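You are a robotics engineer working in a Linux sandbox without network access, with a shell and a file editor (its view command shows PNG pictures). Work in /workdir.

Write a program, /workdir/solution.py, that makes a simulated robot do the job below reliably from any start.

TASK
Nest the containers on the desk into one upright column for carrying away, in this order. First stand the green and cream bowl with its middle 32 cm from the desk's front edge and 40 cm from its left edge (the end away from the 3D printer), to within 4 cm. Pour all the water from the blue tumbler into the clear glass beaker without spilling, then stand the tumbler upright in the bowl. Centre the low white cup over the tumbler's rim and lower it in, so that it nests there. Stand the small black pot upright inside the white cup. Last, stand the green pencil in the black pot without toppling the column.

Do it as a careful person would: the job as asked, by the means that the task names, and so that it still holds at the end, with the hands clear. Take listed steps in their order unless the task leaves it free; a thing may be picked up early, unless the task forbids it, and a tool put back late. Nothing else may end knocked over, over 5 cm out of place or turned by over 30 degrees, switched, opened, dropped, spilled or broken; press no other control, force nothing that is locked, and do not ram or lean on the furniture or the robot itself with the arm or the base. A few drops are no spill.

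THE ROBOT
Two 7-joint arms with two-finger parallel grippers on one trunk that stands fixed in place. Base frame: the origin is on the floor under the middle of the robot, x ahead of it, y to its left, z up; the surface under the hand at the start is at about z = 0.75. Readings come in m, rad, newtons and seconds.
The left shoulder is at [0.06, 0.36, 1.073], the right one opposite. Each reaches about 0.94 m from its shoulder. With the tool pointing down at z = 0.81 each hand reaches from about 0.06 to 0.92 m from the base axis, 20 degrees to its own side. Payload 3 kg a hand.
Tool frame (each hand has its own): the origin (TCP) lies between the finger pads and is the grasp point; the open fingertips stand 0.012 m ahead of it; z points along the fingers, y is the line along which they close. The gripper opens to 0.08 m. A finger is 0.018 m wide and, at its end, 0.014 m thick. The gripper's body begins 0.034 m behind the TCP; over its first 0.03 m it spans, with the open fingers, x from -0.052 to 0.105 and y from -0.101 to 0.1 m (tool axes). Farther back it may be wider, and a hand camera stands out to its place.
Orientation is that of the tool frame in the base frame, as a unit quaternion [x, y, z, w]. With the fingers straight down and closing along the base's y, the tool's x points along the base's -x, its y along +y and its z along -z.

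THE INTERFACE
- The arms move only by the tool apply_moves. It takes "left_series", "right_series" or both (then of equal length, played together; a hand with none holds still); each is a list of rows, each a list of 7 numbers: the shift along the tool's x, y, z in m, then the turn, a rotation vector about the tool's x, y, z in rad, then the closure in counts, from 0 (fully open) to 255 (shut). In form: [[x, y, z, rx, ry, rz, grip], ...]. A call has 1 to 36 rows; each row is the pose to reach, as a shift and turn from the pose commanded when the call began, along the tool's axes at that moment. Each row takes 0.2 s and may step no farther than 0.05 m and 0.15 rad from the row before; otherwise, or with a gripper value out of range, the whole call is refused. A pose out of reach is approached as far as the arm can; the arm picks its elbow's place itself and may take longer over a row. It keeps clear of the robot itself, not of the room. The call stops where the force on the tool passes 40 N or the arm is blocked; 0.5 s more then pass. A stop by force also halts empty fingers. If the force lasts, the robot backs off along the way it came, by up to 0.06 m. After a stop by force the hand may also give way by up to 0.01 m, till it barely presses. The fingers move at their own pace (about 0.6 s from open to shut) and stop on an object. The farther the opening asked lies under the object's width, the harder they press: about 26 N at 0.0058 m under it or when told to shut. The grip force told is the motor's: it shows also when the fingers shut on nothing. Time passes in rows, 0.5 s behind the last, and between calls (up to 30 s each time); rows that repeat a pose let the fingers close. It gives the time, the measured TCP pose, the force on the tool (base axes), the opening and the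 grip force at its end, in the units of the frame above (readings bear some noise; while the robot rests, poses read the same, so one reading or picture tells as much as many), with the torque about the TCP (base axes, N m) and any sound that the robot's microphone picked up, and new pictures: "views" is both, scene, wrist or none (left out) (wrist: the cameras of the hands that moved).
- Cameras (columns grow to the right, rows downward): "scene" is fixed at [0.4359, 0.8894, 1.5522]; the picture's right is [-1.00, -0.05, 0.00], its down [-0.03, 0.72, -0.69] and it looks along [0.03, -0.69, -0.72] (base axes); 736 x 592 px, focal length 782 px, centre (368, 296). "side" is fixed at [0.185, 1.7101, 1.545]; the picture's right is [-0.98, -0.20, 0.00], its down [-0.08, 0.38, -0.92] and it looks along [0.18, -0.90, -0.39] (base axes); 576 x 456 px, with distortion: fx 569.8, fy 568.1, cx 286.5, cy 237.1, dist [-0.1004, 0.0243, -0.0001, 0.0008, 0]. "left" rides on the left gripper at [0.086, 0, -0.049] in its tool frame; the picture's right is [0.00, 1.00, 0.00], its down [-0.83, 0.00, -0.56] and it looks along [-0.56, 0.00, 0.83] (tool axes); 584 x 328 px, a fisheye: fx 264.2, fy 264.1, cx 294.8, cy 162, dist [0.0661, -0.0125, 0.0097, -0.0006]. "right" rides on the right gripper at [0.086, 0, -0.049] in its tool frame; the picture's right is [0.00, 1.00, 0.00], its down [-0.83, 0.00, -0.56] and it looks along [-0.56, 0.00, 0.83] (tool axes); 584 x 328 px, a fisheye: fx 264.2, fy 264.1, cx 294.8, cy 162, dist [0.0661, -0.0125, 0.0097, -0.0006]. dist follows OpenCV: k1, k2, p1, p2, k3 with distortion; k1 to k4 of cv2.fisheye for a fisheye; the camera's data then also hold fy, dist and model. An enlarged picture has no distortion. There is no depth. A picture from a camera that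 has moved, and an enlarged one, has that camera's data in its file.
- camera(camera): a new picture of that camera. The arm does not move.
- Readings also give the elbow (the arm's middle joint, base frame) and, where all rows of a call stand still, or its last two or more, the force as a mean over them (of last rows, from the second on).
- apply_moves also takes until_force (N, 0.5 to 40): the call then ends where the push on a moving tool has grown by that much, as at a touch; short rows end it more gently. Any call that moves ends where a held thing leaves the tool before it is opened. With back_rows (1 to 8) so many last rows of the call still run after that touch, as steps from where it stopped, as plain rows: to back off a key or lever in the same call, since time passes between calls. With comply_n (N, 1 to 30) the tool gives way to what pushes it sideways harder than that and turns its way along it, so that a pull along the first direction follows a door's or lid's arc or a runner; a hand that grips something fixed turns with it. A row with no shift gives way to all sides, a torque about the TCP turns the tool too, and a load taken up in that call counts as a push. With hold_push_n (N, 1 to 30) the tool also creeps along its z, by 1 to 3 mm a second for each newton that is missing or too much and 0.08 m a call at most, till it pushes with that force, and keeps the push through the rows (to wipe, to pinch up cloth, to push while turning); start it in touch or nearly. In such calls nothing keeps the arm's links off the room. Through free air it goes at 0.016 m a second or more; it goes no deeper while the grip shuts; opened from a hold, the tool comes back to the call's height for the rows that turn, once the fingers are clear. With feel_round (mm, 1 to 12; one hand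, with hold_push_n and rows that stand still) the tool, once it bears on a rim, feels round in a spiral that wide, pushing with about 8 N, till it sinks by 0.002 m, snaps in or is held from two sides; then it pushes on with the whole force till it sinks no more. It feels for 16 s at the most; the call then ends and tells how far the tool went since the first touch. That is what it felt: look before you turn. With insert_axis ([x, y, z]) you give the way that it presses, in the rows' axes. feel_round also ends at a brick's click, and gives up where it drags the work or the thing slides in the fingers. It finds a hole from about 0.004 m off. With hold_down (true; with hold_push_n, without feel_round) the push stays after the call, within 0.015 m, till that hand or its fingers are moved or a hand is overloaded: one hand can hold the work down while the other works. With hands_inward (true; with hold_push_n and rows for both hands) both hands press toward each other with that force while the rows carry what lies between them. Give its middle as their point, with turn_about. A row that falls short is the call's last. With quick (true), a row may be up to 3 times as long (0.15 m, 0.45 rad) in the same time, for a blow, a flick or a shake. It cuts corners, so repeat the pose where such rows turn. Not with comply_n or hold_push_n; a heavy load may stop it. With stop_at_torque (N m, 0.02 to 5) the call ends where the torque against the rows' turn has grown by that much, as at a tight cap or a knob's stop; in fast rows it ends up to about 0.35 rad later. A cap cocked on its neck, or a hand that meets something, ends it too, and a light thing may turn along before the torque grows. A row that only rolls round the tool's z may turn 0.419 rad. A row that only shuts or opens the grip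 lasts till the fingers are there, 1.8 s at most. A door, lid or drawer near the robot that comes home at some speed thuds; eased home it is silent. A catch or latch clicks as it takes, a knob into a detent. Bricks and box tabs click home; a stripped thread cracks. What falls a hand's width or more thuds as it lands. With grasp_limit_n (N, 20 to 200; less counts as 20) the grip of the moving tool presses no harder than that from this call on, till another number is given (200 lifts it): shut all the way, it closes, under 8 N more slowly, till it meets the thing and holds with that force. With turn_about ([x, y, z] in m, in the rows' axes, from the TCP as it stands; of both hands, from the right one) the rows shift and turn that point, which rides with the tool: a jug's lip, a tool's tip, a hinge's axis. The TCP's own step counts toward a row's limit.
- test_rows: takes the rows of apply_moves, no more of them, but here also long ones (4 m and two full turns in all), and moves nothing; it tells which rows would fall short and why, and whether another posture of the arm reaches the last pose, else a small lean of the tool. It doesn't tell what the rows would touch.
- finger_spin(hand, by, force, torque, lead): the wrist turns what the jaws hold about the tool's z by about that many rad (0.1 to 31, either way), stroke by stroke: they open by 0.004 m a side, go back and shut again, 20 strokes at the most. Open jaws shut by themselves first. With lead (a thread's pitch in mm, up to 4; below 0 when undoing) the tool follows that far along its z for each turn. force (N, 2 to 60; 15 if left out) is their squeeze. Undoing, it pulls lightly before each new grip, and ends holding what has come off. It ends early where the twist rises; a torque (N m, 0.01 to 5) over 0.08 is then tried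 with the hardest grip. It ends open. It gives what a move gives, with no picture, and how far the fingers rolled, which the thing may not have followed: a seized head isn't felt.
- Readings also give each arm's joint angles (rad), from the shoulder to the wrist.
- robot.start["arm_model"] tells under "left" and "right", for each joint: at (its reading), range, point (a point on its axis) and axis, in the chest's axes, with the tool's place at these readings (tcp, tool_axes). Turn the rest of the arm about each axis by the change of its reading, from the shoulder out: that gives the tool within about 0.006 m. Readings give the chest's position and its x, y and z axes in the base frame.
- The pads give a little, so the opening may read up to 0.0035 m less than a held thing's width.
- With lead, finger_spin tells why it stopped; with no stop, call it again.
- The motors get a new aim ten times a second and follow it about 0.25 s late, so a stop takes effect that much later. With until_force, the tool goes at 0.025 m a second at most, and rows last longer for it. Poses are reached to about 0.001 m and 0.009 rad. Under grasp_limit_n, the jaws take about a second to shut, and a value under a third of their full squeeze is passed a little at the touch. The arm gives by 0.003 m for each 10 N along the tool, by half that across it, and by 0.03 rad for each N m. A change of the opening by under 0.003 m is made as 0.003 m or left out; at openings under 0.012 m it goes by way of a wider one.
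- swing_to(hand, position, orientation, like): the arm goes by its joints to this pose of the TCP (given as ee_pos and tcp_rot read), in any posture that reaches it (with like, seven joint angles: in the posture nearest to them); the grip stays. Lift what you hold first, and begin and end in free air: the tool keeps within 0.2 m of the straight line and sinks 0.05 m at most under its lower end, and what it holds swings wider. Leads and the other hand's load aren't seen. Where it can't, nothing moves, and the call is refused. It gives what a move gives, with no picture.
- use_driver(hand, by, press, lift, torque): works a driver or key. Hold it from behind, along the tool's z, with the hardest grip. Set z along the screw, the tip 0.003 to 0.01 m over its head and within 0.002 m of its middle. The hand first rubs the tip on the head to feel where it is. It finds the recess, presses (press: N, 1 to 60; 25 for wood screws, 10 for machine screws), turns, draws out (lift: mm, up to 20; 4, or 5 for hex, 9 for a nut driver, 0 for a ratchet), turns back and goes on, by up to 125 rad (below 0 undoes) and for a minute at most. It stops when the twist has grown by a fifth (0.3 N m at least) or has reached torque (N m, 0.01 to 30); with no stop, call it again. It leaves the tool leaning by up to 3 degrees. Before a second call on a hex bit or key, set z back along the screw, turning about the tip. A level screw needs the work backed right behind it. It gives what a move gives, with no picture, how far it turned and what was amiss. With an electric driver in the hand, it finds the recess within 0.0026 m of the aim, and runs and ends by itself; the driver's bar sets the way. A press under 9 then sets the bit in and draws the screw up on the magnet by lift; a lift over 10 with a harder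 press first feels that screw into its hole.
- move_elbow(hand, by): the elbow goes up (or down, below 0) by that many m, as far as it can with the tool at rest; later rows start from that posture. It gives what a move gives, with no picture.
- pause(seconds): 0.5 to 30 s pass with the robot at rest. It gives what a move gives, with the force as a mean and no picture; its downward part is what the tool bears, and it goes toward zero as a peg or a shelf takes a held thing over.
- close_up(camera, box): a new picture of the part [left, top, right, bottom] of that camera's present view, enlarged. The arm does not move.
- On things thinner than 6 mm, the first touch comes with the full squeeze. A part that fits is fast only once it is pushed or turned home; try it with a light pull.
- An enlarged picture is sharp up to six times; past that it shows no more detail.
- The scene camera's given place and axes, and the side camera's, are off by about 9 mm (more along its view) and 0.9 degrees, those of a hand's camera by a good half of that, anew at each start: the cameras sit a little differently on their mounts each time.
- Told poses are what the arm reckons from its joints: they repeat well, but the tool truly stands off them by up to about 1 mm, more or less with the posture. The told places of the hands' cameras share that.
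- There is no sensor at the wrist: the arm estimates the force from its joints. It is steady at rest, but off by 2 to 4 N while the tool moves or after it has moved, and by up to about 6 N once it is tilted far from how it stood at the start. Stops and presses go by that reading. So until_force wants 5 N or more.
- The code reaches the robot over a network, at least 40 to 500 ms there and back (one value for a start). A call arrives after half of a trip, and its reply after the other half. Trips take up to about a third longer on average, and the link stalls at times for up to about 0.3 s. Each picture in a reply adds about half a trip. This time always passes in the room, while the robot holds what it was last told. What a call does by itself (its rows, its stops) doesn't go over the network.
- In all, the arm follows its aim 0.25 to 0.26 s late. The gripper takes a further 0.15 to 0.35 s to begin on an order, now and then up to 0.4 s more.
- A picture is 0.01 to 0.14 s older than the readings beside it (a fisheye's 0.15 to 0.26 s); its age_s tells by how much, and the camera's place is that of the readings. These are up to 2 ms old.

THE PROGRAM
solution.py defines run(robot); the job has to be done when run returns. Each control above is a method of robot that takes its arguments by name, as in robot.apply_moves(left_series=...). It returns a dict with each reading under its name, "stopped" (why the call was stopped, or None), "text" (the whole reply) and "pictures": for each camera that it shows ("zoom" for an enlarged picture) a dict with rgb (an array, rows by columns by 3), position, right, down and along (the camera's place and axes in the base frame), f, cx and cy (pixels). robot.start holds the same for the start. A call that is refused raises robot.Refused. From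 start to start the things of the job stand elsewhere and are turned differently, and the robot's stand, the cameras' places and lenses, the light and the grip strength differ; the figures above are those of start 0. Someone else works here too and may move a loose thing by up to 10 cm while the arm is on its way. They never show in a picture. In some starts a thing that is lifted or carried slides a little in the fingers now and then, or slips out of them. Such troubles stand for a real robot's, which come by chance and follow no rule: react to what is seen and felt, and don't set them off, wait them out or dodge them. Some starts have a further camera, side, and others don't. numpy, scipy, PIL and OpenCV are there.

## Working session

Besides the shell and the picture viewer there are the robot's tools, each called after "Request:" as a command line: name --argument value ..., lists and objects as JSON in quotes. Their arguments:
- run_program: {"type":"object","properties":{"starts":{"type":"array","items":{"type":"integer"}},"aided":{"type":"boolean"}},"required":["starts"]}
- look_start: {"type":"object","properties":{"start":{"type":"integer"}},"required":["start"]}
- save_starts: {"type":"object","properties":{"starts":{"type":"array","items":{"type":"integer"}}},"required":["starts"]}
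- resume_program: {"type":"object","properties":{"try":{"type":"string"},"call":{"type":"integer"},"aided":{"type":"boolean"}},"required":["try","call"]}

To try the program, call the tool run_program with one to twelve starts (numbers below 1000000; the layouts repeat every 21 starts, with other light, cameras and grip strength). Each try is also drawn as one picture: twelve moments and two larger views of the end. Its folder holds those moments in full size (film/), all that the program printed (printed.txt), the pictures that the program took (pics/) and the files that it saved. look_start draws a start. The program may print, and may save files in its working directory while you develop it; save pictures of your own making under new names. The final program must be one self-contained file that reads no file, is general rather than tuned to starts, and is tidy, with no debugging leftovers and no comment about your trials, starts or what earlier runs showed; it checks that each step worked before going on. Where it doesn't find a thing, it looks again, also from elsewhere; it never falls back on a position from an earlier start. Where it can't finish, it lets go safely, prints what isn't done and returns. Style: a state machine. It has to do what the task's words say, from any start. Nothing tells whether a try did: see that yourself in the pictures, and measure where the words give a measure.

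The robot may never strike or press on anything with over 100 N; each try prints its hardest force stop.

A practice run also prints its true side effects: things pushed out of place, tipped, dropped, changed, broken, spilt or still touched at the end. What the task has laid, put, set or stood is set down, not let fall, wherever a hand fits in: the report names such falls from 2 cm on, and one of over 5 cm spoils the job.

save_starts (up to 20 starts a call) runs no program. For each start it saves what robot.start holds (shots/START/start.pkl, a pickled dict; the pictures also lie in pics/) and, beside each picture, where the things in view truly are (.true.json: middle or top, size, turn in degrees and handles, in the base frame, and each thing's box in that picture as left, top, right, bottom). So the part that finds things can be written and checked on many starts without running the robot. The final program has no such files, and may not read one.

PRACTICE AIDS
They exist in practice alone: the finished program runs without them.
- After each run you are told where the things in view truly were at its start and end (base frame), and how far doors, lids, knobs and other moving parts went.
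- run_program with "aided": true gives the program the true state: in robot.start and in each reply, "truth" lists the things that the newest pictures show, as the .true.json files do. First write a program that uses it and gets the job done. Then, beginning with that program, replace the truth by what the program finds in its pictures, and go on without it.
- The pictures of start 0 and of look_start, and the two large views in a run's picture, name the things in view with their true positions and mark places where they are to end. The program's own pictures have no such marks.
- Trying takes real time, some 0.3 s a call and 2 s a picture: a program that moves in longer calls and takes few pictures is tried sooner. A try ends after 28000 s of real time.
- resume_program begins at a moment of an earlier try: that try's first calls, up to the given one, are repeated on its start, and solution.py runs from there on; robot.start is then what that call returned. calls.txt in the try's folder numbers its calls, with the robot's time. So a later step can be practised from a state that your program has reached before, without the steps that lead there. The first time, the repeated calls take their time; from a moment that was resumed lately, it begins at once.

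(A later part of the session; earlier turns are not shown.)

View /workdir/o.png

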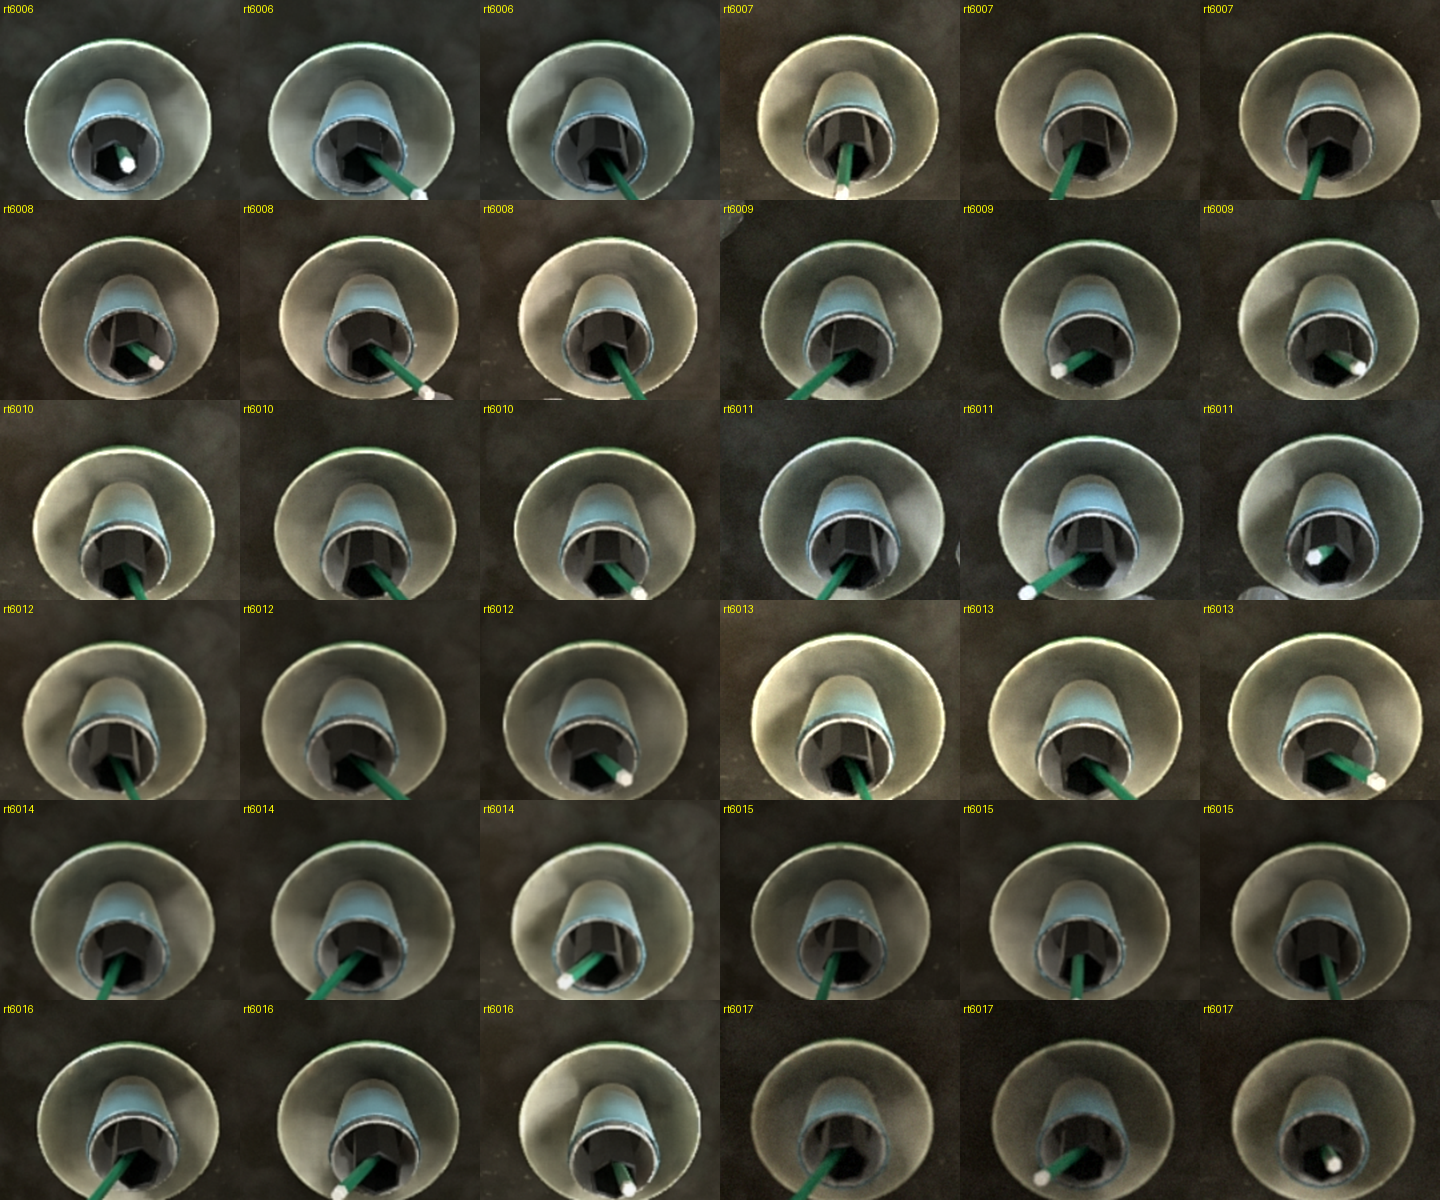

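Request:
run_program --starts '[6018,6019,6020,6021,6022,6023,6024,6025,6026,77123,312456,845210]'

```text
start 6018: the program ran to its end; ended at 313 s after 161 calls; force stops 0; side effects: none; picture: runs/033_start6018/film.png
truly, at the start (base frame, m): bowl middle [0.767, -0.096, 0.783], turned 172.0 degrees; black desk top top [0.65, 0.12, 0.75], turned -90.0 degrees; water tumbler middle [0.427, 0.171, 0.798], turned 91.0 degrees; lab beaker middle [0.61, 0.292, 0.797], turned -82.0 degrees; bowl top [0.767, -0.096, 0.754], turned 172.0 degrees; desiccant cup middle [0.582, 0.05, 0.773], turned 174.0 degrees; printed pot middle [0.504, -0.056, 0.779], turned 159.0 degrees; silica cup top [0.582, 0.05, 0.754], turned 174.0 degrees; pencil middle [0.577, -0.124, 0.754], turned -108.0 degrees; tool stand top [0.504, -0.056, 0.754], turned 159.0 degrees; print head lead middle [0.616, -0.309, 1.046]; head end stop middle [0.605, -0.332, 0.942], slid to -0.0 (shut 0.0, open 0.002); gantry end stop middle [0.663, -0.274, 0.886], slid to -0.0 (shut 0.0, open 0.002); spray button middle [0.578, -0.19, 0.858], slid to -0.0 (shut 0.0, open 0.004); gantry lead middle [0.761, -0.269, 0.896]; print head middle [0.588, -0.378, 0.925], slid to 0.0 (shut 0.0, open 0.17)
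truly, at the end (base frame, m): bowl middle [0.669, 0.1, 0.783], turned 173.0 degrees; black desk top top [0.65, 0.12, 0.75], turned -90.0 degrees; water tumbler middle [0.669, 0.099, 0.802], turned 76.0 degrees; lab beaker middle [0.61, 0.292, 0.797], turned -82.0 degrees; bowl top [0.669, 0.1, 0.754], turned 173.0 degrees; desiccant cup middle [0.669, 0.099, 0.825], turned 153.0 degrees; printed pot middle [0.669, 0.099, 0.836], turned 158.0 degrees; silica cup top [0.669, 0.099, 0.807], turned 153.0 degrees; pencil middle [0.668, 0.112, 0.868], turned -91.0 degrees; tool stand top [0.669, 0.099, 0.811], turned 158.0 degrees; filament middle [0.606, -0.474, 1.144]; home key middle [0.471, -0.627, 0.803], slid to -0.0 (shut 0.0, open 0.002); file key middle [0.471, -0.659, 0.803], slid to -0.0 (shut 0.0, open 0.002); print key middle [0.489, -0.627, 0.811], slid to -0.0 (shut 0.0, open 0.002); preheat key middle [0.489, -0.659, 0.811], slid to -0.0 (shut 0.0, open 0.002)
truly, parts that move: head end stop slides from 0 (shut) to 2 (open) mm: -0 at the start, -0 to -0 on the way, -0 at the end; gantry end stop slides from 0 (shut) to 2 (open) mm: -0 at the start, -0 to -0 on the way, -0 at the end; spray button slides from 0 (shut) to 4 (open) mm: -0 at the start, -0 to -0 on the way, -0 at the end; print head slides from 0 (shut) to 170 (open) mm: 0 at the start, 0 to 0 on the way, 0 at the end; home key slides from 0 (shut) to 2 (open) mm: -0 at the start, -0 to -0 on the way, -0 at the end; file key slides from 0 (shut) to 2 (open) mm: -0 at the start, -0 to -0 on the way, -0 at the end; print key slides from 0 (shut) to 2 (open) mm: -0 at the start, -0 to -0 on the way, -0 at the end; preheat key slides from 0 (shut) to 2 (open) mm: -0 at the start, -0 to -0 on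 the way, -0 at the end
SURVEY
PLACE_BOWL
MAKE_ROOM
PLACE_BOWL
POUR
STAND_TUMBLER
NEST_CUP
STAND_POT
STAND_PENCIL
INSPECT
DONE
The column stands.

start 6019: the program ran to its end; ended at 278 s after 138 calls; force stops 0; side effects: none; picture: runs/033_start6019/film.png
truly, at the start (base frame, m): bowl middle [0.72, -0.149, 0.783], turned -153.0 degrees; black desk top top [0.6, 0.07, 0.75], turned -90.0 degrees; water tumbler middle [0.394, 0.137, 0.798], turned 66.0 degrees; lab beaker middle [0.65, 0.272, 0.797], turned -133.0 degrees; bowl top [0.72, -0.149, 0.754], turned -153.0 degrees; desiccant cup middle [0.375, -0.244, 0.773], turned 45.0 degrees; printed pot middle [0.46, -0.177, 0.779], turned -13.0 degrees; silica cup top [0.375, -0.244, 0.754], turned 45.0 degrees; pencil middle [0.527, -0.174, 0.754], turned -108.0 degrees; tool stand top [0.46, -0.177, 0.754], turned -13.0 degrees; print head lead middle [0.566, -0.359, 1.046]; rubber foot middle [0.86, -0.143, 1.242], turned -90.0 degrees; filament middle [0.556, -0.524, 1.144]; gantry end stop middle [0.613, -0.324, 0.886], slid to -0.0 (shut 0.0, open 0.002); parts bin middle [0.913, -0.112, 1.262], turned -90.0 degrees; spray button middle [0.528, -0.24, 0.858], slid to -0.0 (shut 0.0, open 0.004)
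truly, at the end (base frame, m): bowl middle [0.62, 0.056, 0.783], turned -150.0 degrees; black desk top top [0.6, 0.07, 0.75], turned -90.0 degrees; water tumbler middle [0.62, 0.056, 0.802], turned 67.0 degrees; lab beaker middle [0.65, 0.272, 0.797], turned -133.0 degrees; bowl top [0.62, 0.056, 0.754], turned -150.0 degrees; desiccant cup middle [0.62, 0.056, 0.825], turned 41.0 degrees; printed pot middle [0.62, 0.056, 0.835], turned -14.0 degrees; silica cup top [0.62, 0.055, 0.806], turned 41.0 degrees; pencil middle [0.611, 0.047, 0.868], turned 45.0 degrees; tool stand top [0.62, 0.055, 0.81], turned -14.0 degrees; filament middle [0.556, -0.524, 1.144]; taped box flap middle [0.473, 0.787, 0.878], turned to 238.0 degrees (shut 0.0, open 255.0); home key middle [0.421, -0.677, 0.803], slid to -0.0 (shut 0.0, open 0.002); print key middle [0.439, -0.677, 0.811], slid to -0.0 (shut 0.0, open 0.002); file key middle [0.421, -0.709, 0.803], slid to -0.0 (shut 0.0, open 0.002); preheat key middle [0.439, -0.709, 0.811], slid to -0.0 (shut 0.0, open 0.002)
truly, parts that move: gantry end stop slides from 0 (shut) to 2 (open) mm: -0 at the start, -0 to -0 on the way, -0 at the end; spray button slides from 0 (shut) to 4 (open) mm: -0 at the start, -0 to -0 on the way, -0 at the end; home key slides from 0 (shut) to 2 (open) mm: -0 at the start, -0 to -0 on the way, -0 at the end; print key slides from 0 (shut) to 2 (open) mm: -0 at the start, -0 to -0 on the way, -0 at the end; file key slides from 0 (shut) to 2 (open) mm: -0 at the start, -0 to -0 on the way, -0 at the end; taped box flap turns from 0 (shut) to 255 (open) degrees: 238 at the start, 238 to 238 on the way, 238 at the end; preheat key slides from 0 (shut) to 2 (open) mm: -0 at the start, -0 to -0 on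 the way, -0 at the end; head end stop slides from 0 (shut) to 2 (open) mm: -0 at the start, -0 to -0 on the way, -0 at the end
SURVEY
PLACE_BOWL
POUR
STAND_TUMBLER
NEST_CUP
STAND_POT
STAND_PENCIL
INSPECT
DONE
The column stands.

start 6020: the program ran to its end; ended at 369 s after 170 calls; force stops 0; side effects: none; picture: runs/033_start6020/film.png
truly, at the start (base frame, m): bowl middle [0.813, -0.104, 0.783], turned -173.0 degrees; black desk top top [0.7, 0.02, 0.75], turned -90.0 degrees; water tumbler middle [0.425, -0.05, 0.798], turned 86.0 degrees; lab beaker middle [0.76, 0.334, 0.797], turned 152.0 degrees; bowl top [0.813, -0.104, 0.754], turned -173.0 degrees; desiccant cup middle [0.727, -0.29, 0.773], turned -105.0 degrees; printed pot middle [0.493, -0.292, 0.779], turned -5.0 degrees; silica cup top [0.727, -0.29, 0.754], turned -105.0 degrees; pencil middle [0.627, -0.224, 0.754], turned -108.0 degrees; tool stand top [0.493, -0.292, 0.754], turned -5.0 degrees; print head lead middle [0.666, -0.409, 1.046]; filament middle [0.656, -0.574, 1.144]; print head middle [0.638, -0.478, 0.925], slid to 0.0 (shut 0.0, open 0.17); printer gantry middle [0.69, -0.508, 0.941], slid to -0.0 (shut 0.0, open 0.2); gantry end stop middle [0.713, -0.374, 0.886], slid to -0.0 (shut 0.0, open 0.002); spray button middle [0.628, -0.29, 0.858], slid to -0.0 (shut 0.0, open 0.004)
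truly, at the end (base frame, m): bowl middle [0.717, 0.001, 0.783], turned -171.0 degrees; black desk top top [0.7, 0.02, 0.75], turned -90.0 degrees; water tumbler middle [0.72, 0.003, 0.802], turned 44.0 degrees; lab beaker middle [0.76, 0.334, 0.797], turned 152.0 degrees; bowl top [0.717, 0.001, 0.754], turned -171.0 degrees; desiccant cup middle [0.72, 0.003, 0.833], turned -43.0 degrees; printed pot middle [0.722, 0.002, 0.843], turned -5.0 degrees; silica cup top [0.721, 0.003, 0.814], turned -43.0 degrees; pencil middle [0.714, -0.009, 0.877], turned 71.0 degrees; tool stand top [0.722, 0.002, 0.818], turned -5.0 degrees; filament middle [0.656, -0.574, 1.144]
truly, parts that move: print head slides from 0 (shut) to 170 (open) mm: 0 at the start, 0 to 0 on the way, 0 at the end; printer gantry slides from 0 (shut) to 200 (open) mm: -0 at the start, -0 to -0 on the way, -0 at the end; gantry end stop slides from 0 (shut) to 2 (open) mm: -0 at the start, -0 to -0 on the way, -0 at the end; spray button slides from 0 (shut) to 4 (open) mm: -0 at the start, -0 to -0 on the way, -0 at the end; right box flap turns from 0 (shut) to 255 (open) degrees: 246 at the start, 246 to 246 on the way, 246 at the end; printer power switch turns from -12 (shut) to 12 (open) degrees: -12 at the start, -12 to -12 on the way, -12 at the end
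SURVEY
PLACE_BOWL
POUR
STAND_TUMBLER
NEST_CUP
STAND_POT
STAND_PENCIL
INSPECT
  setback: the right arm has no clear way
RECOVER
  setback: the right arm fell short of its pose
RECOVER
SURVEY
DONE
The column stands.

start 6021: the program ran to its end; ended at 291 s after 146 calls; force stops 0; side effects: none; picture: runs/033_start6021/film.png
truly, at the start (base frame, m): bowl middle [0.699, 0.053, 0.783], turned -108.0 degrees; black desk top top [0.6, 0.12, 0.75], turned -90.0 degrees; water tumbler middle [0.393, 0.178, 0.798], turned -81.0 degrees; lab beaker middle [0.654, 0.39, 0.797], turned 10.0 degrees; bowl top [0.699, 0.053, 0.754], turned -108.0 degrees; desiccant cup middle [0.511, 0.15, 0.773], turned -54.0 degrees; printed pot middle [0.434, -0.118, 0.779], turned -180.0 degrees; silica cup top [0.511, 0.15, 0.754], turned -54.0 degrees; pencil middle [0.527, -0.124, 0.754], turned -108.0 degrees; tool stand top [0.434, -0.118, 0.754], turned -180.0 degrees; print head lead middle [0.566, -0.309, 1.046]; spray button middle [0.528, -0.19, 0.858], slid to -0.0 (shut 0.0, open 0.004); gantry end stop middle [0.613, -0.274, 0.886], slid to -0.0 (shut 0.0, open 0.002); gantry lead middle [0.711, -0.268, 0.896]; print head middle [0.538, -0.378, 0.925], slid to 0.0 (shut 0.0, open 0.17); filament middle [0.556, -0.474, 1.144]
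truly, at the end (base frame, m): bowl middle [0.627, 0.102, 0.783], turned -114.0 degrees; black desk top top [0.6, 0.12, 0.75], turned -90.0 degrees; water tumbler middle [0.628, 0.101, 0.802], turned -82.0 degrees; lab beaker middle [0.654, 0.39, 0.797], turned 10.0 degrees; bowl top [0.627, 0.102, 0.754], turned -114.0 degrees; desiccant cup middle [0.628, 0.1, 0.825], turned -56.0 degrees; printed pot middle [0.628, 0.101, 0.835], turned 180.0 degrees; silica cup top [0.628, 0.1, 0.806], turned -56.0 degrees; pencil middle [0.63, 0.114, 0.869], turned -99.0 degrees; tool stand top [0.628, 0.101, 0.81], turned 180.0 degrees; filament middle [0.556, -0.474, 1.144]; home key middle [0.421, -0.627, 0.803], slid to -0.0 (shut 0.0, open 0.002); print key middle [0.439, -0.627, 0.811], slid to -0.0 (shut 0.0, open 0.002); file key middle [0.421, -0.659, 0.803], slid to -0.0 (shut 0.0, open 0.002); preheat key middle [0.439, -0.659, 0.811], slid to -0.0 (shut 0.0, open 0.002); taped box flap middle [0.473, 0.837, 0.878], turned to 238.0 degrees (shut 0.0, open 255.0)
truly, parts that move: spray button slides from 0 (shut) to 4 (open) mm: -0 at the start, -0 to -0 on the way, -0 at the end; gantry end stop slides from 0 (shut) to 2 (open) mm: -0 at the start, -0 to -0 on the way, -0 at the end; print head slides from 0 (shut) to 170 (open) mm: 0 at the start, 0 to 0 on the way, 0 at the end; home key slides from 0 (shut) to 2 (open) mm: -0 at the start, -0 to -0 on the way, -0 at the end; print key slides from 0 (shut) to 2 (open) mm: -0 at the start, -0 to -0 on the way, -0 at the end; file key slides from 0 (shut) to 2 (open) mm: -0 at the start, -0 to -0 on the way, -0 at the end; preheat key slides from 0 (shut) to 2 (open) mm: -0 at the start, -0 to -0 on the way, -0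 at the end; taped box flap turns from 0 (shut) to 255 (open) degrees: 238 at the start, 238 to 238 on the way, 238 at the end
SURVEY
PLACE_BOWL
POUR
STAND_TUMBLER
NEST_CUP
STAND_POT
STAND_PENCIL
INSPECT
DONE
The column stands.

start 6022: the program ran to its end; ended at 316 s after 151 calls; force stops 0; side effects: none; picture: runs/033_start6022/film.png
truly, at the start (base frame, m): bowl middle [0.744, -0.032, 0.783], turned 114.0 degrees; black desk top top [0.65, 0.02, 0.75], turned -90.0 degrees; water tumbler middle [0.548, 0.174, 0.798], turned -22.0 degrees; lab beaker middle [0.435, 0.197, 0.797], turned 26.0 degrees; bowl top [0.744, -0.032, 0.754], turned 114.0 degrees; desiccant cup middle [0.543, -0.004, 0.773], turned 76.0 degrees; printed pot middle [0.425, -0.003, 0.779], turned -3.0 degrees; silica cup top [0.543, -0.004, 0.754], turned 76.0 degrees; pencil middle [0.577, -0.224, 0.754], turned -108.0 degrees; tool stand top [0.425, -0.003, 0.754], turned -3.0 degrees; print head lead middle [0.615, -0.409, 1.046]; head end stop middle [0.605, -0.432, 0.942], slid to -0.0 (shut 0.0, open 0.002); spray button middle [0.578, -0.29, 0.858], slid to -0.0 (shut 0.0, open 0.004); gantry end stop middle [0.663, -0.374, 0.886], slid to -0.0 (shut 0.0, open 0.002); gantry lead middle [0.761, -0.369, 0.896]; print head middle [0.588, -0.478, 0.925], slid to 0.0 (shut 0.0, open 0.17)
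truly, at the end (base frame, m): bowl middle [0.675, 0.003, 0.783], turned 135.0 degrees; black desk top top [0.65, 0.02, 0.75], turned -90.0 degrees; water tumbler middle [0.675, 0.002, 0.802], turned -97.0 degrees; lab beaker middle [0.435, 0.197, 0.797], turned 26.0 degrees; bowl top [0.675, 0.003, 0.754], turned 135.0 degrees; desiccant cup middle [0.676, 0.002, 0.826], turned 83.0 degrees; printed pot middle [0.676, 0.002, 0.836], turned -3.0 degrees; silica cup top [0.676, 0.002, 0.807], turned 83.0 degrees; pencil middle [0.674, 0.002, 0.874], turned 146.0 degrees; tool stand top [0.676, 0.002, 0.811], turned -3.0 degrees; filament middle [0.606, -0.574, 1.144]; taped box flap middle [0.523, 0.737, 0.878], turned to 238.0 degrees (shut 0.0, open 255.0); home key middle [0.471, -0.727, 0.803], slid to -0.0 (shut 0.0, open 0.002); print head lead middle [0.615, -0.409, 1.046]
truly, parts that move: head end stop slides from 0 (shut) to 2 (open) mm: -0 at the start, -0 to -0 on the way, -0 at the end; spray button slides from 0 (shut) to 4 (open) mm: -0 at the start, -0 to -0 on the way, -0 at the end; gantry end stop slides from 0 (shut) to 2 (open) mm: -0 at the start, -0 to -0 on the way, -0 at the end; print head slides from 0 (shut) to 170 (open) mm: 0 at the start, 0 to 0 on the way, 0 at the end; home key slides from 0 (shut) to 2 (open) mm: -0 at the start, -0 to -0 on the way, -0 at the end; right box flap turns from 0 (shut) to 255 (open) degrees: 246 at the start, 246 to 246 on the way, 246 at the end; taped box flap turns from 0 (shut) to 255 (open) degrees: 238 at the start, 238 to 238 on the way, 238 at the end; print key slides from 0 (shut) to 2 (open) mm: -0 at the start, -0 to -0 on the way, -0 at the end
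SURVEY
PLACE_BOWL
POUR
STAND_TUMBLER
NEST_CUP
STAND_POT
STAND_PENCIL
INSPECT
DONE
The column stands.

start 6023: the program ran to its end; ended at 304 s after 145 calls; force stops 0; side effects: none; picture: runs/033_start6023/film.png
truly, at the start (base frame, m): bowl middle [0.775, -0.13, 0.783], turned 161.0 degrees; black desk top top [0.65, 0.07, 0.75], turned -90.0 degrees; water tumbler middle [0.444, 0.231, 0.798], turned 165.0 degrees; lab beaker middle [0.742, 0.271, 0.797], turned 98.0 degrees; bowl top [0.775, -0.13, 0.754], turned 161.0 degrees; desiccant cup middle [0.549, 0.019, 0.773], turned -140.0 degrees; printed pot middle [0.456, 0.046, 0.779], turned -71.0 degrees; silica cup top [0.549, 0.019, 0.754], turned -140.0 degrees; pencil middle [0.577, -0.174, 0.754], turned -108.0 degrees; tool stand top [0.456, 0.046, 0.754], turned -71.0 degrees; print head lead middle [0.616, -0.359, 1.046]; spray button middle [0.578, -0.24, 0.858], slid to -0.0 (shut 0.0, open 0.004); gantry end stop middle [0.663, -0.324, 0.886], slid to -0.0 (shut 0.0, open 0.002); pennant key tag middle [0.508, 0.358, 0.753], turned -137.0 degrees; pennant key tag middle [0.6, 0.337, 0.753], turned -142.0 degrees; spray bottle middle [0.578, -0.24, 0.798], turned -142.0 degrees
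truly, at the end (base frame, m): bowl middle [0.677, 0.057, 0.783], turned 144.0 degrees; black desk top top [0.65, 0.07, 0.75], turned -90.0 degrees; water tumbler middle [0.678, 0.057, 0.802], turned 105.0 degrees; lab beaker middle [0.742, 0.271, 0.797], turned 98.0 degrees; bowl top [0.677, 0.057, 0.754], turned 144.0 degrees; desiccant cup middle [0.678, 0.057, 0.834], turned -140.0 degrees; printed pot middle [0.679, 0.057, 0.844], turned -71.0 degrees; silica cup top [0.678, 0.058, 0.815], turned -140.0 degrees; pencil middle [0.675, 0.046, 0.881], turned 86.0 degrees; tool stand top [0.679, 0.058, 0.819], turned -71.0 degrees; filament middle [0.606, -0.524, 1.144]; home key middle [0.471, -0.677, 0.803], slid to -0.0 (shut 0.0, open 0.002); taped box flap middle [0.523, 0.787, 0.878], turned to 238.0 degrees (shut 0.0, open 255.0); print key middle [0.489, -0.677, 0.811], slid to -0.0 (shut 0.0, open 0.002); file key middle [0.471, -0.709, 0.803], slid to -0.0 (shut 0.0, open 0.002); preheat key middle [0.489, -0.709, 0.811], slid to -0.0 (shut 0.0, open 0.002)
truly, parts that move: spray button slides from 0 (shut) to 4 (open) mm: -0 at the start, -0 to -0 on the way, -0 at the end; gantry end stop slides from 0 (shut) to 2 (open) mm: -0 at the start, -0 to -0 on the way, -0 at the end; home key slides from 0 (shut) to 2 (open) mm: -0 at the start, -0 to -0 on the way, -0 at the end; right box flap turns from 0 (shut) to 255 (open) degrees: 246 at the start, 246 to 246 on the way, 246 at the end; print key slides from 0 (shut) to 2 (open) mm: -0 at the start, -0 to -0 on the way, -0 at the end; file key slides from 0 (shut) to 2 (open) mm: -0 at the start, -0 to -0 on the way, -0 at the end; taped box flap turns from 0 (shut) to 255 (open) degrees: 238 at the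 start, 238 to 238 on the way, 238 at the end; preheat key slides from 0 (shut) to 2 (open) mm: -0 at the start, -0 to -0 on the way, -0 at the end
SURVEY
PLACE_BOWL
POUR
STAND_TUMBLER
NEST_CUP
STAND_POT
STAND_PENCIL
INSPECT
DONE
The column stands.

start 6024: the program ran to its end; ended at 609 s after 263 calls; force stops 0; side effects: pencil was dropped, not set down; picture: runs/033_start6024/film.png
truly, at the start (base frame, m): bowl middle [0.773, -0.176, 0.783], turned -170.0 degrees; black desk top top [0.7, 0.07, 0.75], turned -90.0 degrees; water tumbler middle [0.586, 0.251, 0.798], turned 151.0 degrees; lab beaker middle [0.758, 0.22, 0.797], turned 3.0 degrees; bowl top [0.773, -0.176, 0.754], turned -170.0 degrees; desiccant cup middle [0.623, 0.024, 0.773], turned -16.0 degrees; printed pot middle [0.534, -0.043, 0.779], turned -153.0 degrees; silica cup top [0.623, 0.024, 0.754], turned -16.0 degrees; pencil middle [0.627, -0.174, 0.754], turned -108.0 degrees; tool stand top [0.534, -0.043, 0.754], turned -153.0 degrees; print head lead middle [0.666, -0.359, 1.046]; filament middle [0.656, -0.524, 1.144]; spray button middle [0.628, -0.24, 0.858], slid to -0.0 (shut 0.0, open 0.004); gantry end stop middle [0.713, -0.324, 0.886], slid to -0.0 (shut 0.0, open 0.002); print head middle [0.638, -0.428, 0.925], slid to 0.0 (shut 0.0, open 0.17); printer gantry middle [0.69, -0.458, 0.941], slid to -0.0 (shut 0.0, open 0.2)
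truly, at the end (base frame, m): bowl middle [0.718, 0.043, 0.783], turned -145.0 degrees; black desk top top [0.7, 0.07, 0.75], turned -90.0 degrees; water tumbler middle [0.721, 0.04, 0.802], turned 101.0 degrees; lab beaker middle [0.758, 0.22, 0.797], turned 3.0 degrees; bowl top [0.718, 0.043, 0.754], turned -145.0 degrees; desiccant cup middle [0.721, 0.039, 0.825], turned -27.0 degrees; printed pot middle [0.72, 0.04, 0.836], turned -150.0 degrees; silica cup top [0.721, 0.039, 0.807], turned -27.0 degrees; pencil middle [0.782, 0.176, 0.754], turned 11.0 degrees; tool stand top [0.72, 0.04, 0.811], turned -150.0 degrees; filament middle [0.656, -0.524, 1.144]
truly, parts that move: spray button slides from 0 (shut) to 4 (open) mm: -0 at the start, -0 to -0 on the way, -0 at the end; gantry end stop slides from 0 (shut) to 2 (open) mm: -0 at the start, -0 to -0 on the way, -0 at the end; print head slides from 0 (shut) to 170 (open) mm: 0 at the start, 0 to 0 on the way, 0 at the end; printer gantry slides from 0 (shut) to 200 (open) mm: -0 at the start, -0 to -0 on the way, -0 at the end; head end stop slides from 0 (shut) to 2 (open) mm: -0 at the start, -0 to -0 on the way, -0 at the end; printer power switch turns from -12 (shut) to 12 (open) degrees: -12 at the start, -12 to -12 on the way, -12 at the end
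SURVEY
PLACE_BOWL
MAKE_ROOM
PLACE_BOWL
POUR
STAND_TUMBLER
NEST_CUP
STAND_POT
STAND_PENCIL
  setback: the pencil is not between the fingers
RECOVER
SURVEY
STAND_PENCIL
  setback: no arm has a clear grip on the pencil
RECOVER
SURVEY
STAND_PENCIL
  setback: no arm has a clear grip on the pencil
RECOVER
SURVEY
STAND_PENCIL
  setback: no arm has a clear grip on the pencil
RECOVER
SURVEY
STAND_PENCIL
  setback: no arm has a clear grip on the pencil
RECOVER
SURVEY
STAND_PENCIL
  setback: no arm has a clear grip on the pencil
GIVE_UP
Not done: the pencil is not in the column.

start 6025: the program ran to its end; ended at 367 s after 154 calls; force stops 0; side effects: none; picture: runs/033_start6025/film.png
truly, at the start (base frame, m): bowl middle [0.845, -0.041, 0.783], turned 37.0 degrees; black desk top top [0.7, 0.02, 0.75], turned -90.0 degrees; water tumbler middle [0.489, 0.163, 0.798], turned -21.0 degrees; lab beaker middle [0.749, 0.347, 0.797], turned 142.0 degrees; bowl top [0.845, -0.041, 0.754], turned 37.0 degrees; desiccant cup middle [0.808, -0.219, 0.773], turned 100.0 degrees; printed pot middle [0.533, -0.215, 0.779], turned -175.0 degrees; silica cup top [0.808, -0.219, 0.754], turned 100.0 degrees; pencil middle [0.627, -0.224, 0.754], turned -108.0 degrees; tool stand top [0.533, -0.215, 0.754], turned -175.0 degrees; print head lead middle [0.665, -0.409, 1.046]; head end stop middle [0.655, -0.432, 0.942], slid to -0.0 (shut 0.0, open 0.002); spray button middle [0.628, -0.29, 0.858], slid to -0.0 (shut 0.0, open 0.004); gantry end stop middle [0.713, -0.374, 0.886], slid to -0.0 (shut 0.0, open 0.002); print head middle [0.638, -0.478, 0.925], slid to 0.0 (shut 0.0, open 0.17); filament middle [0.656, -0.574, 1.144]
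truly, at the end (base frame, m): bowl middle [0.72, -0.005, 0.783], turned 33.0 degrees; black desk top top [0.7, 0.02, 0.75], turned -90.0 degrees; water tumbler middle [0.724, -0.002, 0.802], turned -60.0 degrees; lab beaker middle [0.749, 0.347, 0.797], turned 142.0 degrees; bowl top [0.72, -0.005, 0.754], turned 33.0 degrees; desiccant cup middle [0.724, -0.002, 0.826], turned 94.0 degrees; printed pot middle [0.726, -0.002, 0.836], turned 180.0 degrees; silica cup top [0.724, -0.002, 0.807], turned 94.0 degrees; pencil middle [0.721, -0.013, 0.869], turned 79.0 degrees; tool stand top [0.726, -0.002, 0.811], turned 180.0 degrees; filament middle [0.656, -0.574, 1.144]
truly, parts that move: head end stop slides from 0 (shut) to 2 (open) mm: -0 at the start, -0 to -0 on the way, -0 at the end; spray button slides from 0 (shut) to 4 (open) mm: -0 at the start, -0 to -0 on the way, -0 at the end; gantry end stop slides from 0 (shut) to 2 (open) mm: -0 at the start, -0 to -0 on the way, -0 at the end; print head slides from 0 (shut) to 170 (open) mm: 0 at the start, 0 to 0 on the way, 0 at the end; printer power switch turns from -12 (shut) to 12 (open) degrees: -12 at the start, -12 to -12 on the way, -12 at the end; right box flap turns from 0 (shut) to 255 (open) degrees: 246 at the start, 246 to 246 on the way, 246 at the end
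SURVEY
PLACE_BOWL
POUR
STAND_TUMBLER
NEST_CUP
STAND_POT
STAND_PENCIL
INSPECT
DONE
The column stands.

start 6026: the program ran to its end; ended at 269 s after 141 calls; force stops 0; side effects: none; picture: runs/033_start6026/film.png
truly, at the start (base frame, m): bowl middle [0.803, 0.059, 0.783], turned -40.0 degrees; black desk top top [0.7, 0.12, 0.75], turned -90.0 degrees; water tumbler middle [0.505, 0.321, 0.798], turned -121.0 degrees; lab beaker middle [0.736, 0.384, 0.797], turned 76.0 degrees; bowl top [0.803, 0.059, 0.754], turned -40.0 degrees; desiccant cup middle [0.457, 0.049, 0.773], turned -65.0 degrees; printed pot middle [0.527, 0.164, 0.779], turned -144.0 degrees; silica cup top [0.457, 0.049, 0.754], turned -65.0 degrees; pencil middle [0.627, -0.124, 0.754], turned -108.0 degrees; tool stand top [0.527, 0.164, 0.754], turned -144.0 degrees; print head lead middle [0.666, -0.309, 1.046]; spray button middle [0.628, -0.19, 0.858], slid to -0.0 (shut 0.0, open 0.004); head end stop middle [0.655, -0.332, 0.942], slid to -0.0 (shut 0.0, open 0.002); gantry end stop middle [0.713, -0.274, 0.886], slid to -0.0 (shut 0.0, open 0.002); print head middle [0.638, -0.378, 0.925], slid to 0.0 (shut 0.0, open 0.17); spray bottle middle [0.628, -0.19, 0.798], turned -142.0 degrees
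truly, at the end (base frame, m): bowl middle [0.712, 0.099, 0.783], turned -47.0 degrees; black desk top top [0.7, 0.12, 0.75], turned -90.0 degrees; water tumbler middle [0.711, 0.102, 0.802], turned -156.0 degrees; lab beaker middle [0.736, 0.384, 0.797], turned 76.0 degrees; bowl top [0.712, 0.099, 0.754], turned -47.0 degrees; desiccant cup middle [0.711, 0.101, 0.833], turned -65.0 degrees; printed pot middle [0.712, 0.102, 0.844], turned -144.0 degrees; silica cup top [0.711, 0.101, 0.815], turned -65.0 degrees; pencil middle [0.71, 0.116, 0.877], turned -96.0 degrees; tool stand top [0.712, 0.102, 0.819], turned -144.0 degrees; spray button middle [0.628, -0.19, 0.858], slid to -0.0 (shut 0.0, open 0.004); parts bin middle [1.013, 0.045, 1.262], turned -90.0 degrees; tape roll middle [0.991, 0.276, 1.262], turned -90.0 degrees; fastener bag middle [1.027, 0.045, 1.262], turned -90.0 degrees; nut bag middle [0.997, -0.074, 1.252], turned -90.0 degrees; pennant key tag middle [0.65, 0.387, 0.753], turned -142.0 degrees
truly, parts that move: spray button slides from 0 (shut) to 4 (open) mm: -0 at the start, -0 to -0 on the way, -0 at the end; head end stop slides from 0 (shut) to 2 (open) mm: -0 at the start, -0 to -0 on the way, -0 at the end; gantry end stop slides from 0 (shut) to 2 (open) mm: -0 at the start, -0 to -0 on the way, -0 at the end; print head slides from 0 (shut) to 170 (open) mm: 0 at the start, 0 to 0 on the way, 0 at the end; right box flap turns from 0 (shut) to 255 (open) degrees: 246 at the start, 246 to 246 on the way, 246 at the end; printer power switch turns from -12 (shut) to 12 (open) degrees: -12 at the start, -12 to -12 on the way, -12 at the end
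SURVEY
PLACE_BOWL
POUR
STAND_TUMBLER
NEST_CUP
STAND_POT
STAND_PENCIL
INSPECT
DONE
The column stands.

start 77123: the program ran to its end; ended at 289 s after 141 calls; force stops 0; side effects: none; picture: runs/033_start77123/film.png
truly, at the start (base frame, m): bowl middle [0.762, -0.053, 0.783], turned -90.0 degrees; black desk top top [0.65, 0.12, 0.75], turned -90.0 degrees; water tumbler middle [0.529, 0.166, 0.798], turned 73.0 degrees; lab beaker middle [0.513, 0.292, 0.797], turned 17.0 degrees; bowl top [0.762, -0.053, 0.754], turned -90.0 degrees; desiccant cup middle [0.425, 0.073, 0.773], turned -70.0 degrees; printed pot middle [0.505, -0.129, 0.779], turned 19.0 degrees; silica cup top [0.425, 0.073, 0.754], turned -70.0 degrees; pencil middle [0.577, -0.124, 0.754], turned -108.0 degrees; tool stand top [0.505, -0.129, 0.754], turned 19.0 degrees; print head lead middle [0.616, -0.309, 1.046]; spray button middle [0.578, -0.19, 0.858], slid to -0.0 (shut 0.0, open 0.004); print head middle [0.588, -0.378, 0.925], slid to 0.0 (shut 0.0, open 0.17); filament middle [0.606, -0.474, 1.144]; gantry end stop middle [0.663, -0.274, 0.886], slid to -0.0 (shut 0.0, open 0.002); tape roll middle [0.941, 0.276, 1.262], turned -90.0 degrees
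truly, at the end (base frame, m): bowl middle [0.671, 0.1, 0.783], turned -133.0 degrees; black desk top top [0.65, 0.12, 0.75], turned -90.0 degrees; water tumbler middle [0.671, 0.1, 0.802], turned 58.0 degrees; lab beaker middle [0.513, 0.292, 0.797], turned 17.0 degrees; bowl top [0.671, 0.1, 0.754], turned -133.0 degrees; desiccant cup middle [0.671, 0.1, 0.826], turned -70.0 degrees; printed pot middle [0.672, 0.1, 0.836], turned 19.0 degrees; silica cup top [0.671, 0.1, 0.807], turned -70.0 degrees; pencil middle [0.668, 0.112, 0.869], turned -80.0 degrees; tool stand top [0.672, 0.1, 0.811], turned 19.0 degrees; filament middle [0.606, -0.474, 1.144]; home key middle [0.471, -0.627, 0.803], slid to -0.0 (shut 0.0, open 0.002); file key middle [0.471, -0.659, 0.803], slid to -0.0 (shut 0.0, open 0.002); print key middle [0.489, -0.627, 0.811], slid to -0.0 (shut 0.0, open 0.002); preheat key middle [0.489, -0.659, 0.811], slid to -0.0 (shut 0.0, open 0.002)
truly, parts that move: spray button slides from 0 (shut) to 4 (open) mm: -0 at the start, -0 to -0 on the way, -0 at the end; print head slides from 0 (shut) to 170 (open) mm: 0 at the start, 0 to 0 on the way, 0 at the end; gantry end stop slides from 0 (shut) to 2 (open) mm: -0 at the start, -0 to -0 on the way, -0 at the end; home key slides from 0 (shut) to 2 (open) mm: -0 at the start, -0 to -0 on the way, -0 at the end; file key slides from 0 (shut) to 2 (open) mm: -0 at the start, -0 to -0 on the way, -0 at the end; print key slides from 0 (shut) to 2 (open) mm: -0 at the start, -0 to -0 on the way, -0 at the end; preheat key slides from 0 (shut) to 2 (open) mm: -0 at the start, -0 to -0 on the way, -0 at the end; head end stop slides from 0 (shut) to 2 (open) mm: -0 at the start, -0 to -0 on the way,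 -0 at the end
SURVEY
PLACE_BOWL
POUR
STAND_TUMBLER
NEST_CUP
STAND_POT
STAND_PENCIL
INSPECT
DONE
The column stands.

start 312456: the program ran to its end; ended at 615 s after 271 calls; force stops 0; side effects: none; picture: runs/033_start312456/film.png
truly, at the start (base frame, m): bowl middle [0.773, -0.176, 0.783], turned -170.0 degrees; black desk top top [0.7, 0.07, 0.75], turned -90.0 degrees; water tumbler middle [0.586, 0.251, 0.798], turned 151.0 degrees; lab beaker middle [0.758, 0.22, 0.797], turned 3.0 degrees; bowl top [0.773, -0.176, 0.754], turned -170.0 degrees; desiccant cup middle [0.623, 0.024, 0.773], turned -16.0 degrees; printed pot middle [0.534, -0.043, 0.779], turned -153.0 degrees; silica cup top [0.623, 0.024, 0.754], turned -16.0 degrees; pencil middle [0.627, -0.174, 0.754], turned -108.0 degrees; tool stand top [0.534, -0.043, 0.754], turned -153.0 degrees; print head lead middle [0.666, -0.359, 1.046]; filament middle [0.656, -0.524, 1.144]; print head middle [0.638, -0.428, 0.925], slid to 0.0 (shut 0.0, open 0.17); spray button middle [0.628, -0.24, 0.858], slid to -0.0 (shut 0.0, open 0.004); gantry end stop middle [0.713, -0.324, 0.886], slid to -0.0 (shut 0.0, open 0.002); printer gantry middle [0.689, -0.458, 0.941], slid to -0.0 (shut 0.0, open 0.2)
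truly, at the end (base frame, m): bowl middle [0.715, 0.046, 0.783], turned -146.0 degrees; black desk top top [0.7, 0.07, 0.75], turned -90.0 degrees; water tumbler middle [0.716, 0.047, 0.802], turned 105.0 degrees; lab beaker middle [0.758, 0.22, 0.797], turned 3.0 degrees; bowl top [0.715, 0.046, 0.754], turned -146.0 degrees; desiccant cup middle [0.716, 0.047, 0.825], turned -23.0 degrees; printed pot middle [0.718, 0.049, 0.836], turned 73.0 degrees; silica cup top [0.716, 0.047, 0.807], turned -23.0 degrees; pencil middle [0.715, 0.037, 0.869], turned 90.0 degrees; tool stand top [0.718, 0.049, 0.811], turned 73.0 degrees; filament middle [0.656, -0.524, 1.144]
truly, parts that move: print head slides from 0 (shut) to 170 (open) mm: 0 at the start, 0 to 0 on the way, 0 at the end; spray button slides from 0 (shut) to 4 (open) mm: -0 at the start, -0 to -0 on the way, -0 at the end; gantry end stop slides from 0 (shut) to 2 (open) mm: -0 at the start, -0 to -0 on the way, -0 at the end; printer gantry slides from 0 (shut) to 200 (open) mm: -0 at the start, -0 to -0 on the way, -0 at the end; head end stop slides from 0 (shut) to 2 (open) mm: -0 at the start, -0 to -0 on the way, -0 at the end; printer power switch turns from -12 (shut) to 12 (open) degrees: -12 at the start, -12 to -12 on the way, -12 at the end
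SURVEY
PLACE_BOWL
MAKE_ROOM
PLACE_BOWL
POUR
STAND_TUMBLER
NEST_CUP
STAND_POT
  setback: the pot is no longer between the fingers
RECOVER
SURVEY
STAND_POT
  setback: the left arm stopped: stopped in row 7 (left hand): the held thing left the tool; the commanded pose is now the measured one
RECOVER
SURVEY
STAND_UP
SURVEY
STAND_POT
STAND_PENCIL
INSPECT
DONE
The column stands.

start 845210: the program ran to its end; ended at 290 s after 141 calls; force stops 0; side effects: none; picture: runs/033_start845210/film.png
truly, at the start (base frame, m): bowl middle [0.727, -0.036, 0.783], turned -82.0 degrees; black desk top top [0.6, 0.07, 0.75], turned -90.0 degrees; water tumbler middle [0.446, 0.091, 0.798], turned 107.0 degrees; lab beaker middle [0.785, 0.144, 0.797], turned -119.0 degrees; bowl top [0.727, -0.036, 0.754], turned -82.0 degrees; desiccant cup middle [0.548, -0.034, 0.773], turned -66.0 degrees; printed pot middle [0.474, 0.173, 0.779], turned -90.0 degrees; silica cup top [0.548, -0.034, 0.754], turned -66.0 degrees; pencil middle [0.527, -0.174, 0.754], turned -108.0 degrees; tool stand top [0.474, 0.173, 0.754], turned -90.0 degrees; print head lead middle [0.566, -0.359, 1.046]; head end stop middle [0.555, -0.382, 0.942], slid to -0.0 (shut 0.0, open 0.002); gantry end stop middle [0.613, -0.324, 0.886], slid to -0.0 (shut 0.0, open 0.002); spray button middle [0.528, -0.24, 0.858], slid to -0.0 (shut 0.0, open 0.004); gantry lead middle [0.711, -0.319, 0.896]; print head middle [0.538, -0.428, 0.925], slid to 0.0 (shut 0.0, open 0.17)
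truly, at the end (base frame, m): bowl middle [0.634, 0.063, 0.783], turned -106.0 degrees; black desk top top [0.6, 0.07, 0.75], turned -90.0 degrees; water tumbler middle [0.635, 0.065, 0.802], turned 88.0 degrees; lab beaker middle [0.785, 0.144, 0.797], turned -119.0 degrees; bowl top [0.634, 0.063, 0.754], turned -106.0 degrees; desiccant cup middle [0.635, 0.065, 0.825], turned -66.0 degrees; printed pot middle [0.635, 0.067, 0.835], turned -112.0 degrees; silica cup top [0.635, 0.064, 0.807], turned -66.0 degrees; pencil middle [0.633, 0.08, 0.869], turned -78.0 degrees; tool stand top [0.635, 0.067, 0.81], turned -112.0 degrees; filament middle [0.556, -0.524, 1.144]; taped box flap middle [0.473, 0.787, 0.878], turned to 238.0 degrees (shut 0.0, open 255.0); home key middle [0.421, -0.677, 0.803], slid to -0.0 (shut 0.0, open 0.002); print key middle [0.439, -0.677, 0.811], slid to -0.0 (shut 0.0, open 0.002); file key middle [0.421, -0.709, 0.803], slid to -0.0 (shut 0.0, open 0.002); preheat key middle [0.439, -0.709, 0.811], slid to -0.0 (shut 0.0, open 0.002)
truly, parts that move: head end stop slides from 0 (shut) to 2 (open) mm: -0 at the start, -0 to -0 on the way, -0 at the end; gantry end stop slides from 0 (shut) to 2 (open) mm: -0 at the start, -0 to -0 on the way, -0 at the end; spray button slides from 0 (shut) to 4 (open) mm: -0 at the start, -0 to -0 on the way, -0 at the end; print head slides from 0 (shut) to 170 (open) mm: 0 at the start, 0 to 0 on the way, 0 at the end; home key slides from 0 (shut) to 2 (open) mm: -0 at the start, -0 to -0 on the way, -0 at the end; print key slides from 0 (shut) to 2 (open) mm: -0 at the start, -0 to -0 on the way, -0 at the end; file key slides from 0 (shut) to 2 (open) mm: -0 at the start, -0 to -0 on the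 way, -0 at the end; preheat key slides from 0 (shut) to 2 (open) mm: -0 at the start, -0 to -0 on the way, -0 at the end
SURVEY
PLACE_BOWL
POUR
STAND_TUMBLER
NEST_CUP
STAND_POT
STAND_PENCIL
INSPECT
DONE
The column stands.
```

```bash
cd /workdir; cut -c1-170 runs/033_start6024/calls.txt | sed -n 128,165p; ls runs/033_start6024/pics | grep png | sed -n 40,70p
```

```text
128 275.7 s apply_moves
129 275.9 s camera
130 280.1 s apply_moves
131 280.3 s camera
132 281.8 s apply_moves
133 285.2 s apply_moves
134 287.0 s apply_moves
135 288.9 s apply_moves
136 290.8 s apply_moves
137 291.1 s camera
138 297.4 s apply_moves
139 301.2 s apply_moves
140 306.6 s apply_moves
141 306.9 s camera
142 309.0 s apply_moves
143 309.2 s camera
144 310.7 s apply_moves
145 313.0 s apply_moves
146 313.3 s camera
147 315.1 s apply_moves
148 315.4 s camera
149 317.2 s apply_moves
150 317.5 s camera
151 323.1 s apply_moves
152 323.3 s camera
153 324.8 s apply_moves
154 326.8 s apply_moves
155 328.6 s pause
156 330.5 s apply_moves
157 335.1 s apply_moves
158 339.8 s apply_moves
159 342.7 s apply_moves
160 345.4 s apply_moves
161 345.6 s camera
162 347.7 s apply_moves
163 347.9 s camera
164 351.9 s apply_moves
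165 352.1 s camera
125_left.png
128_left.png
131_left.png
133_left.png
135_left.png
138_left.png
144_left.png
147_left.png
149_left.png
152_left.png
154_left.png
156_left.png
159_left.png
165_left.png
170_right.png
172_right.png
175_right.png
178_right.png
180_right.png
182_right.png
192_left.png
194_left.png
197_left.png
199_left.png
204_right.png
206_right.png
208_right.png
210_right.png
216_left.png
218_left.png
220_left.png
```

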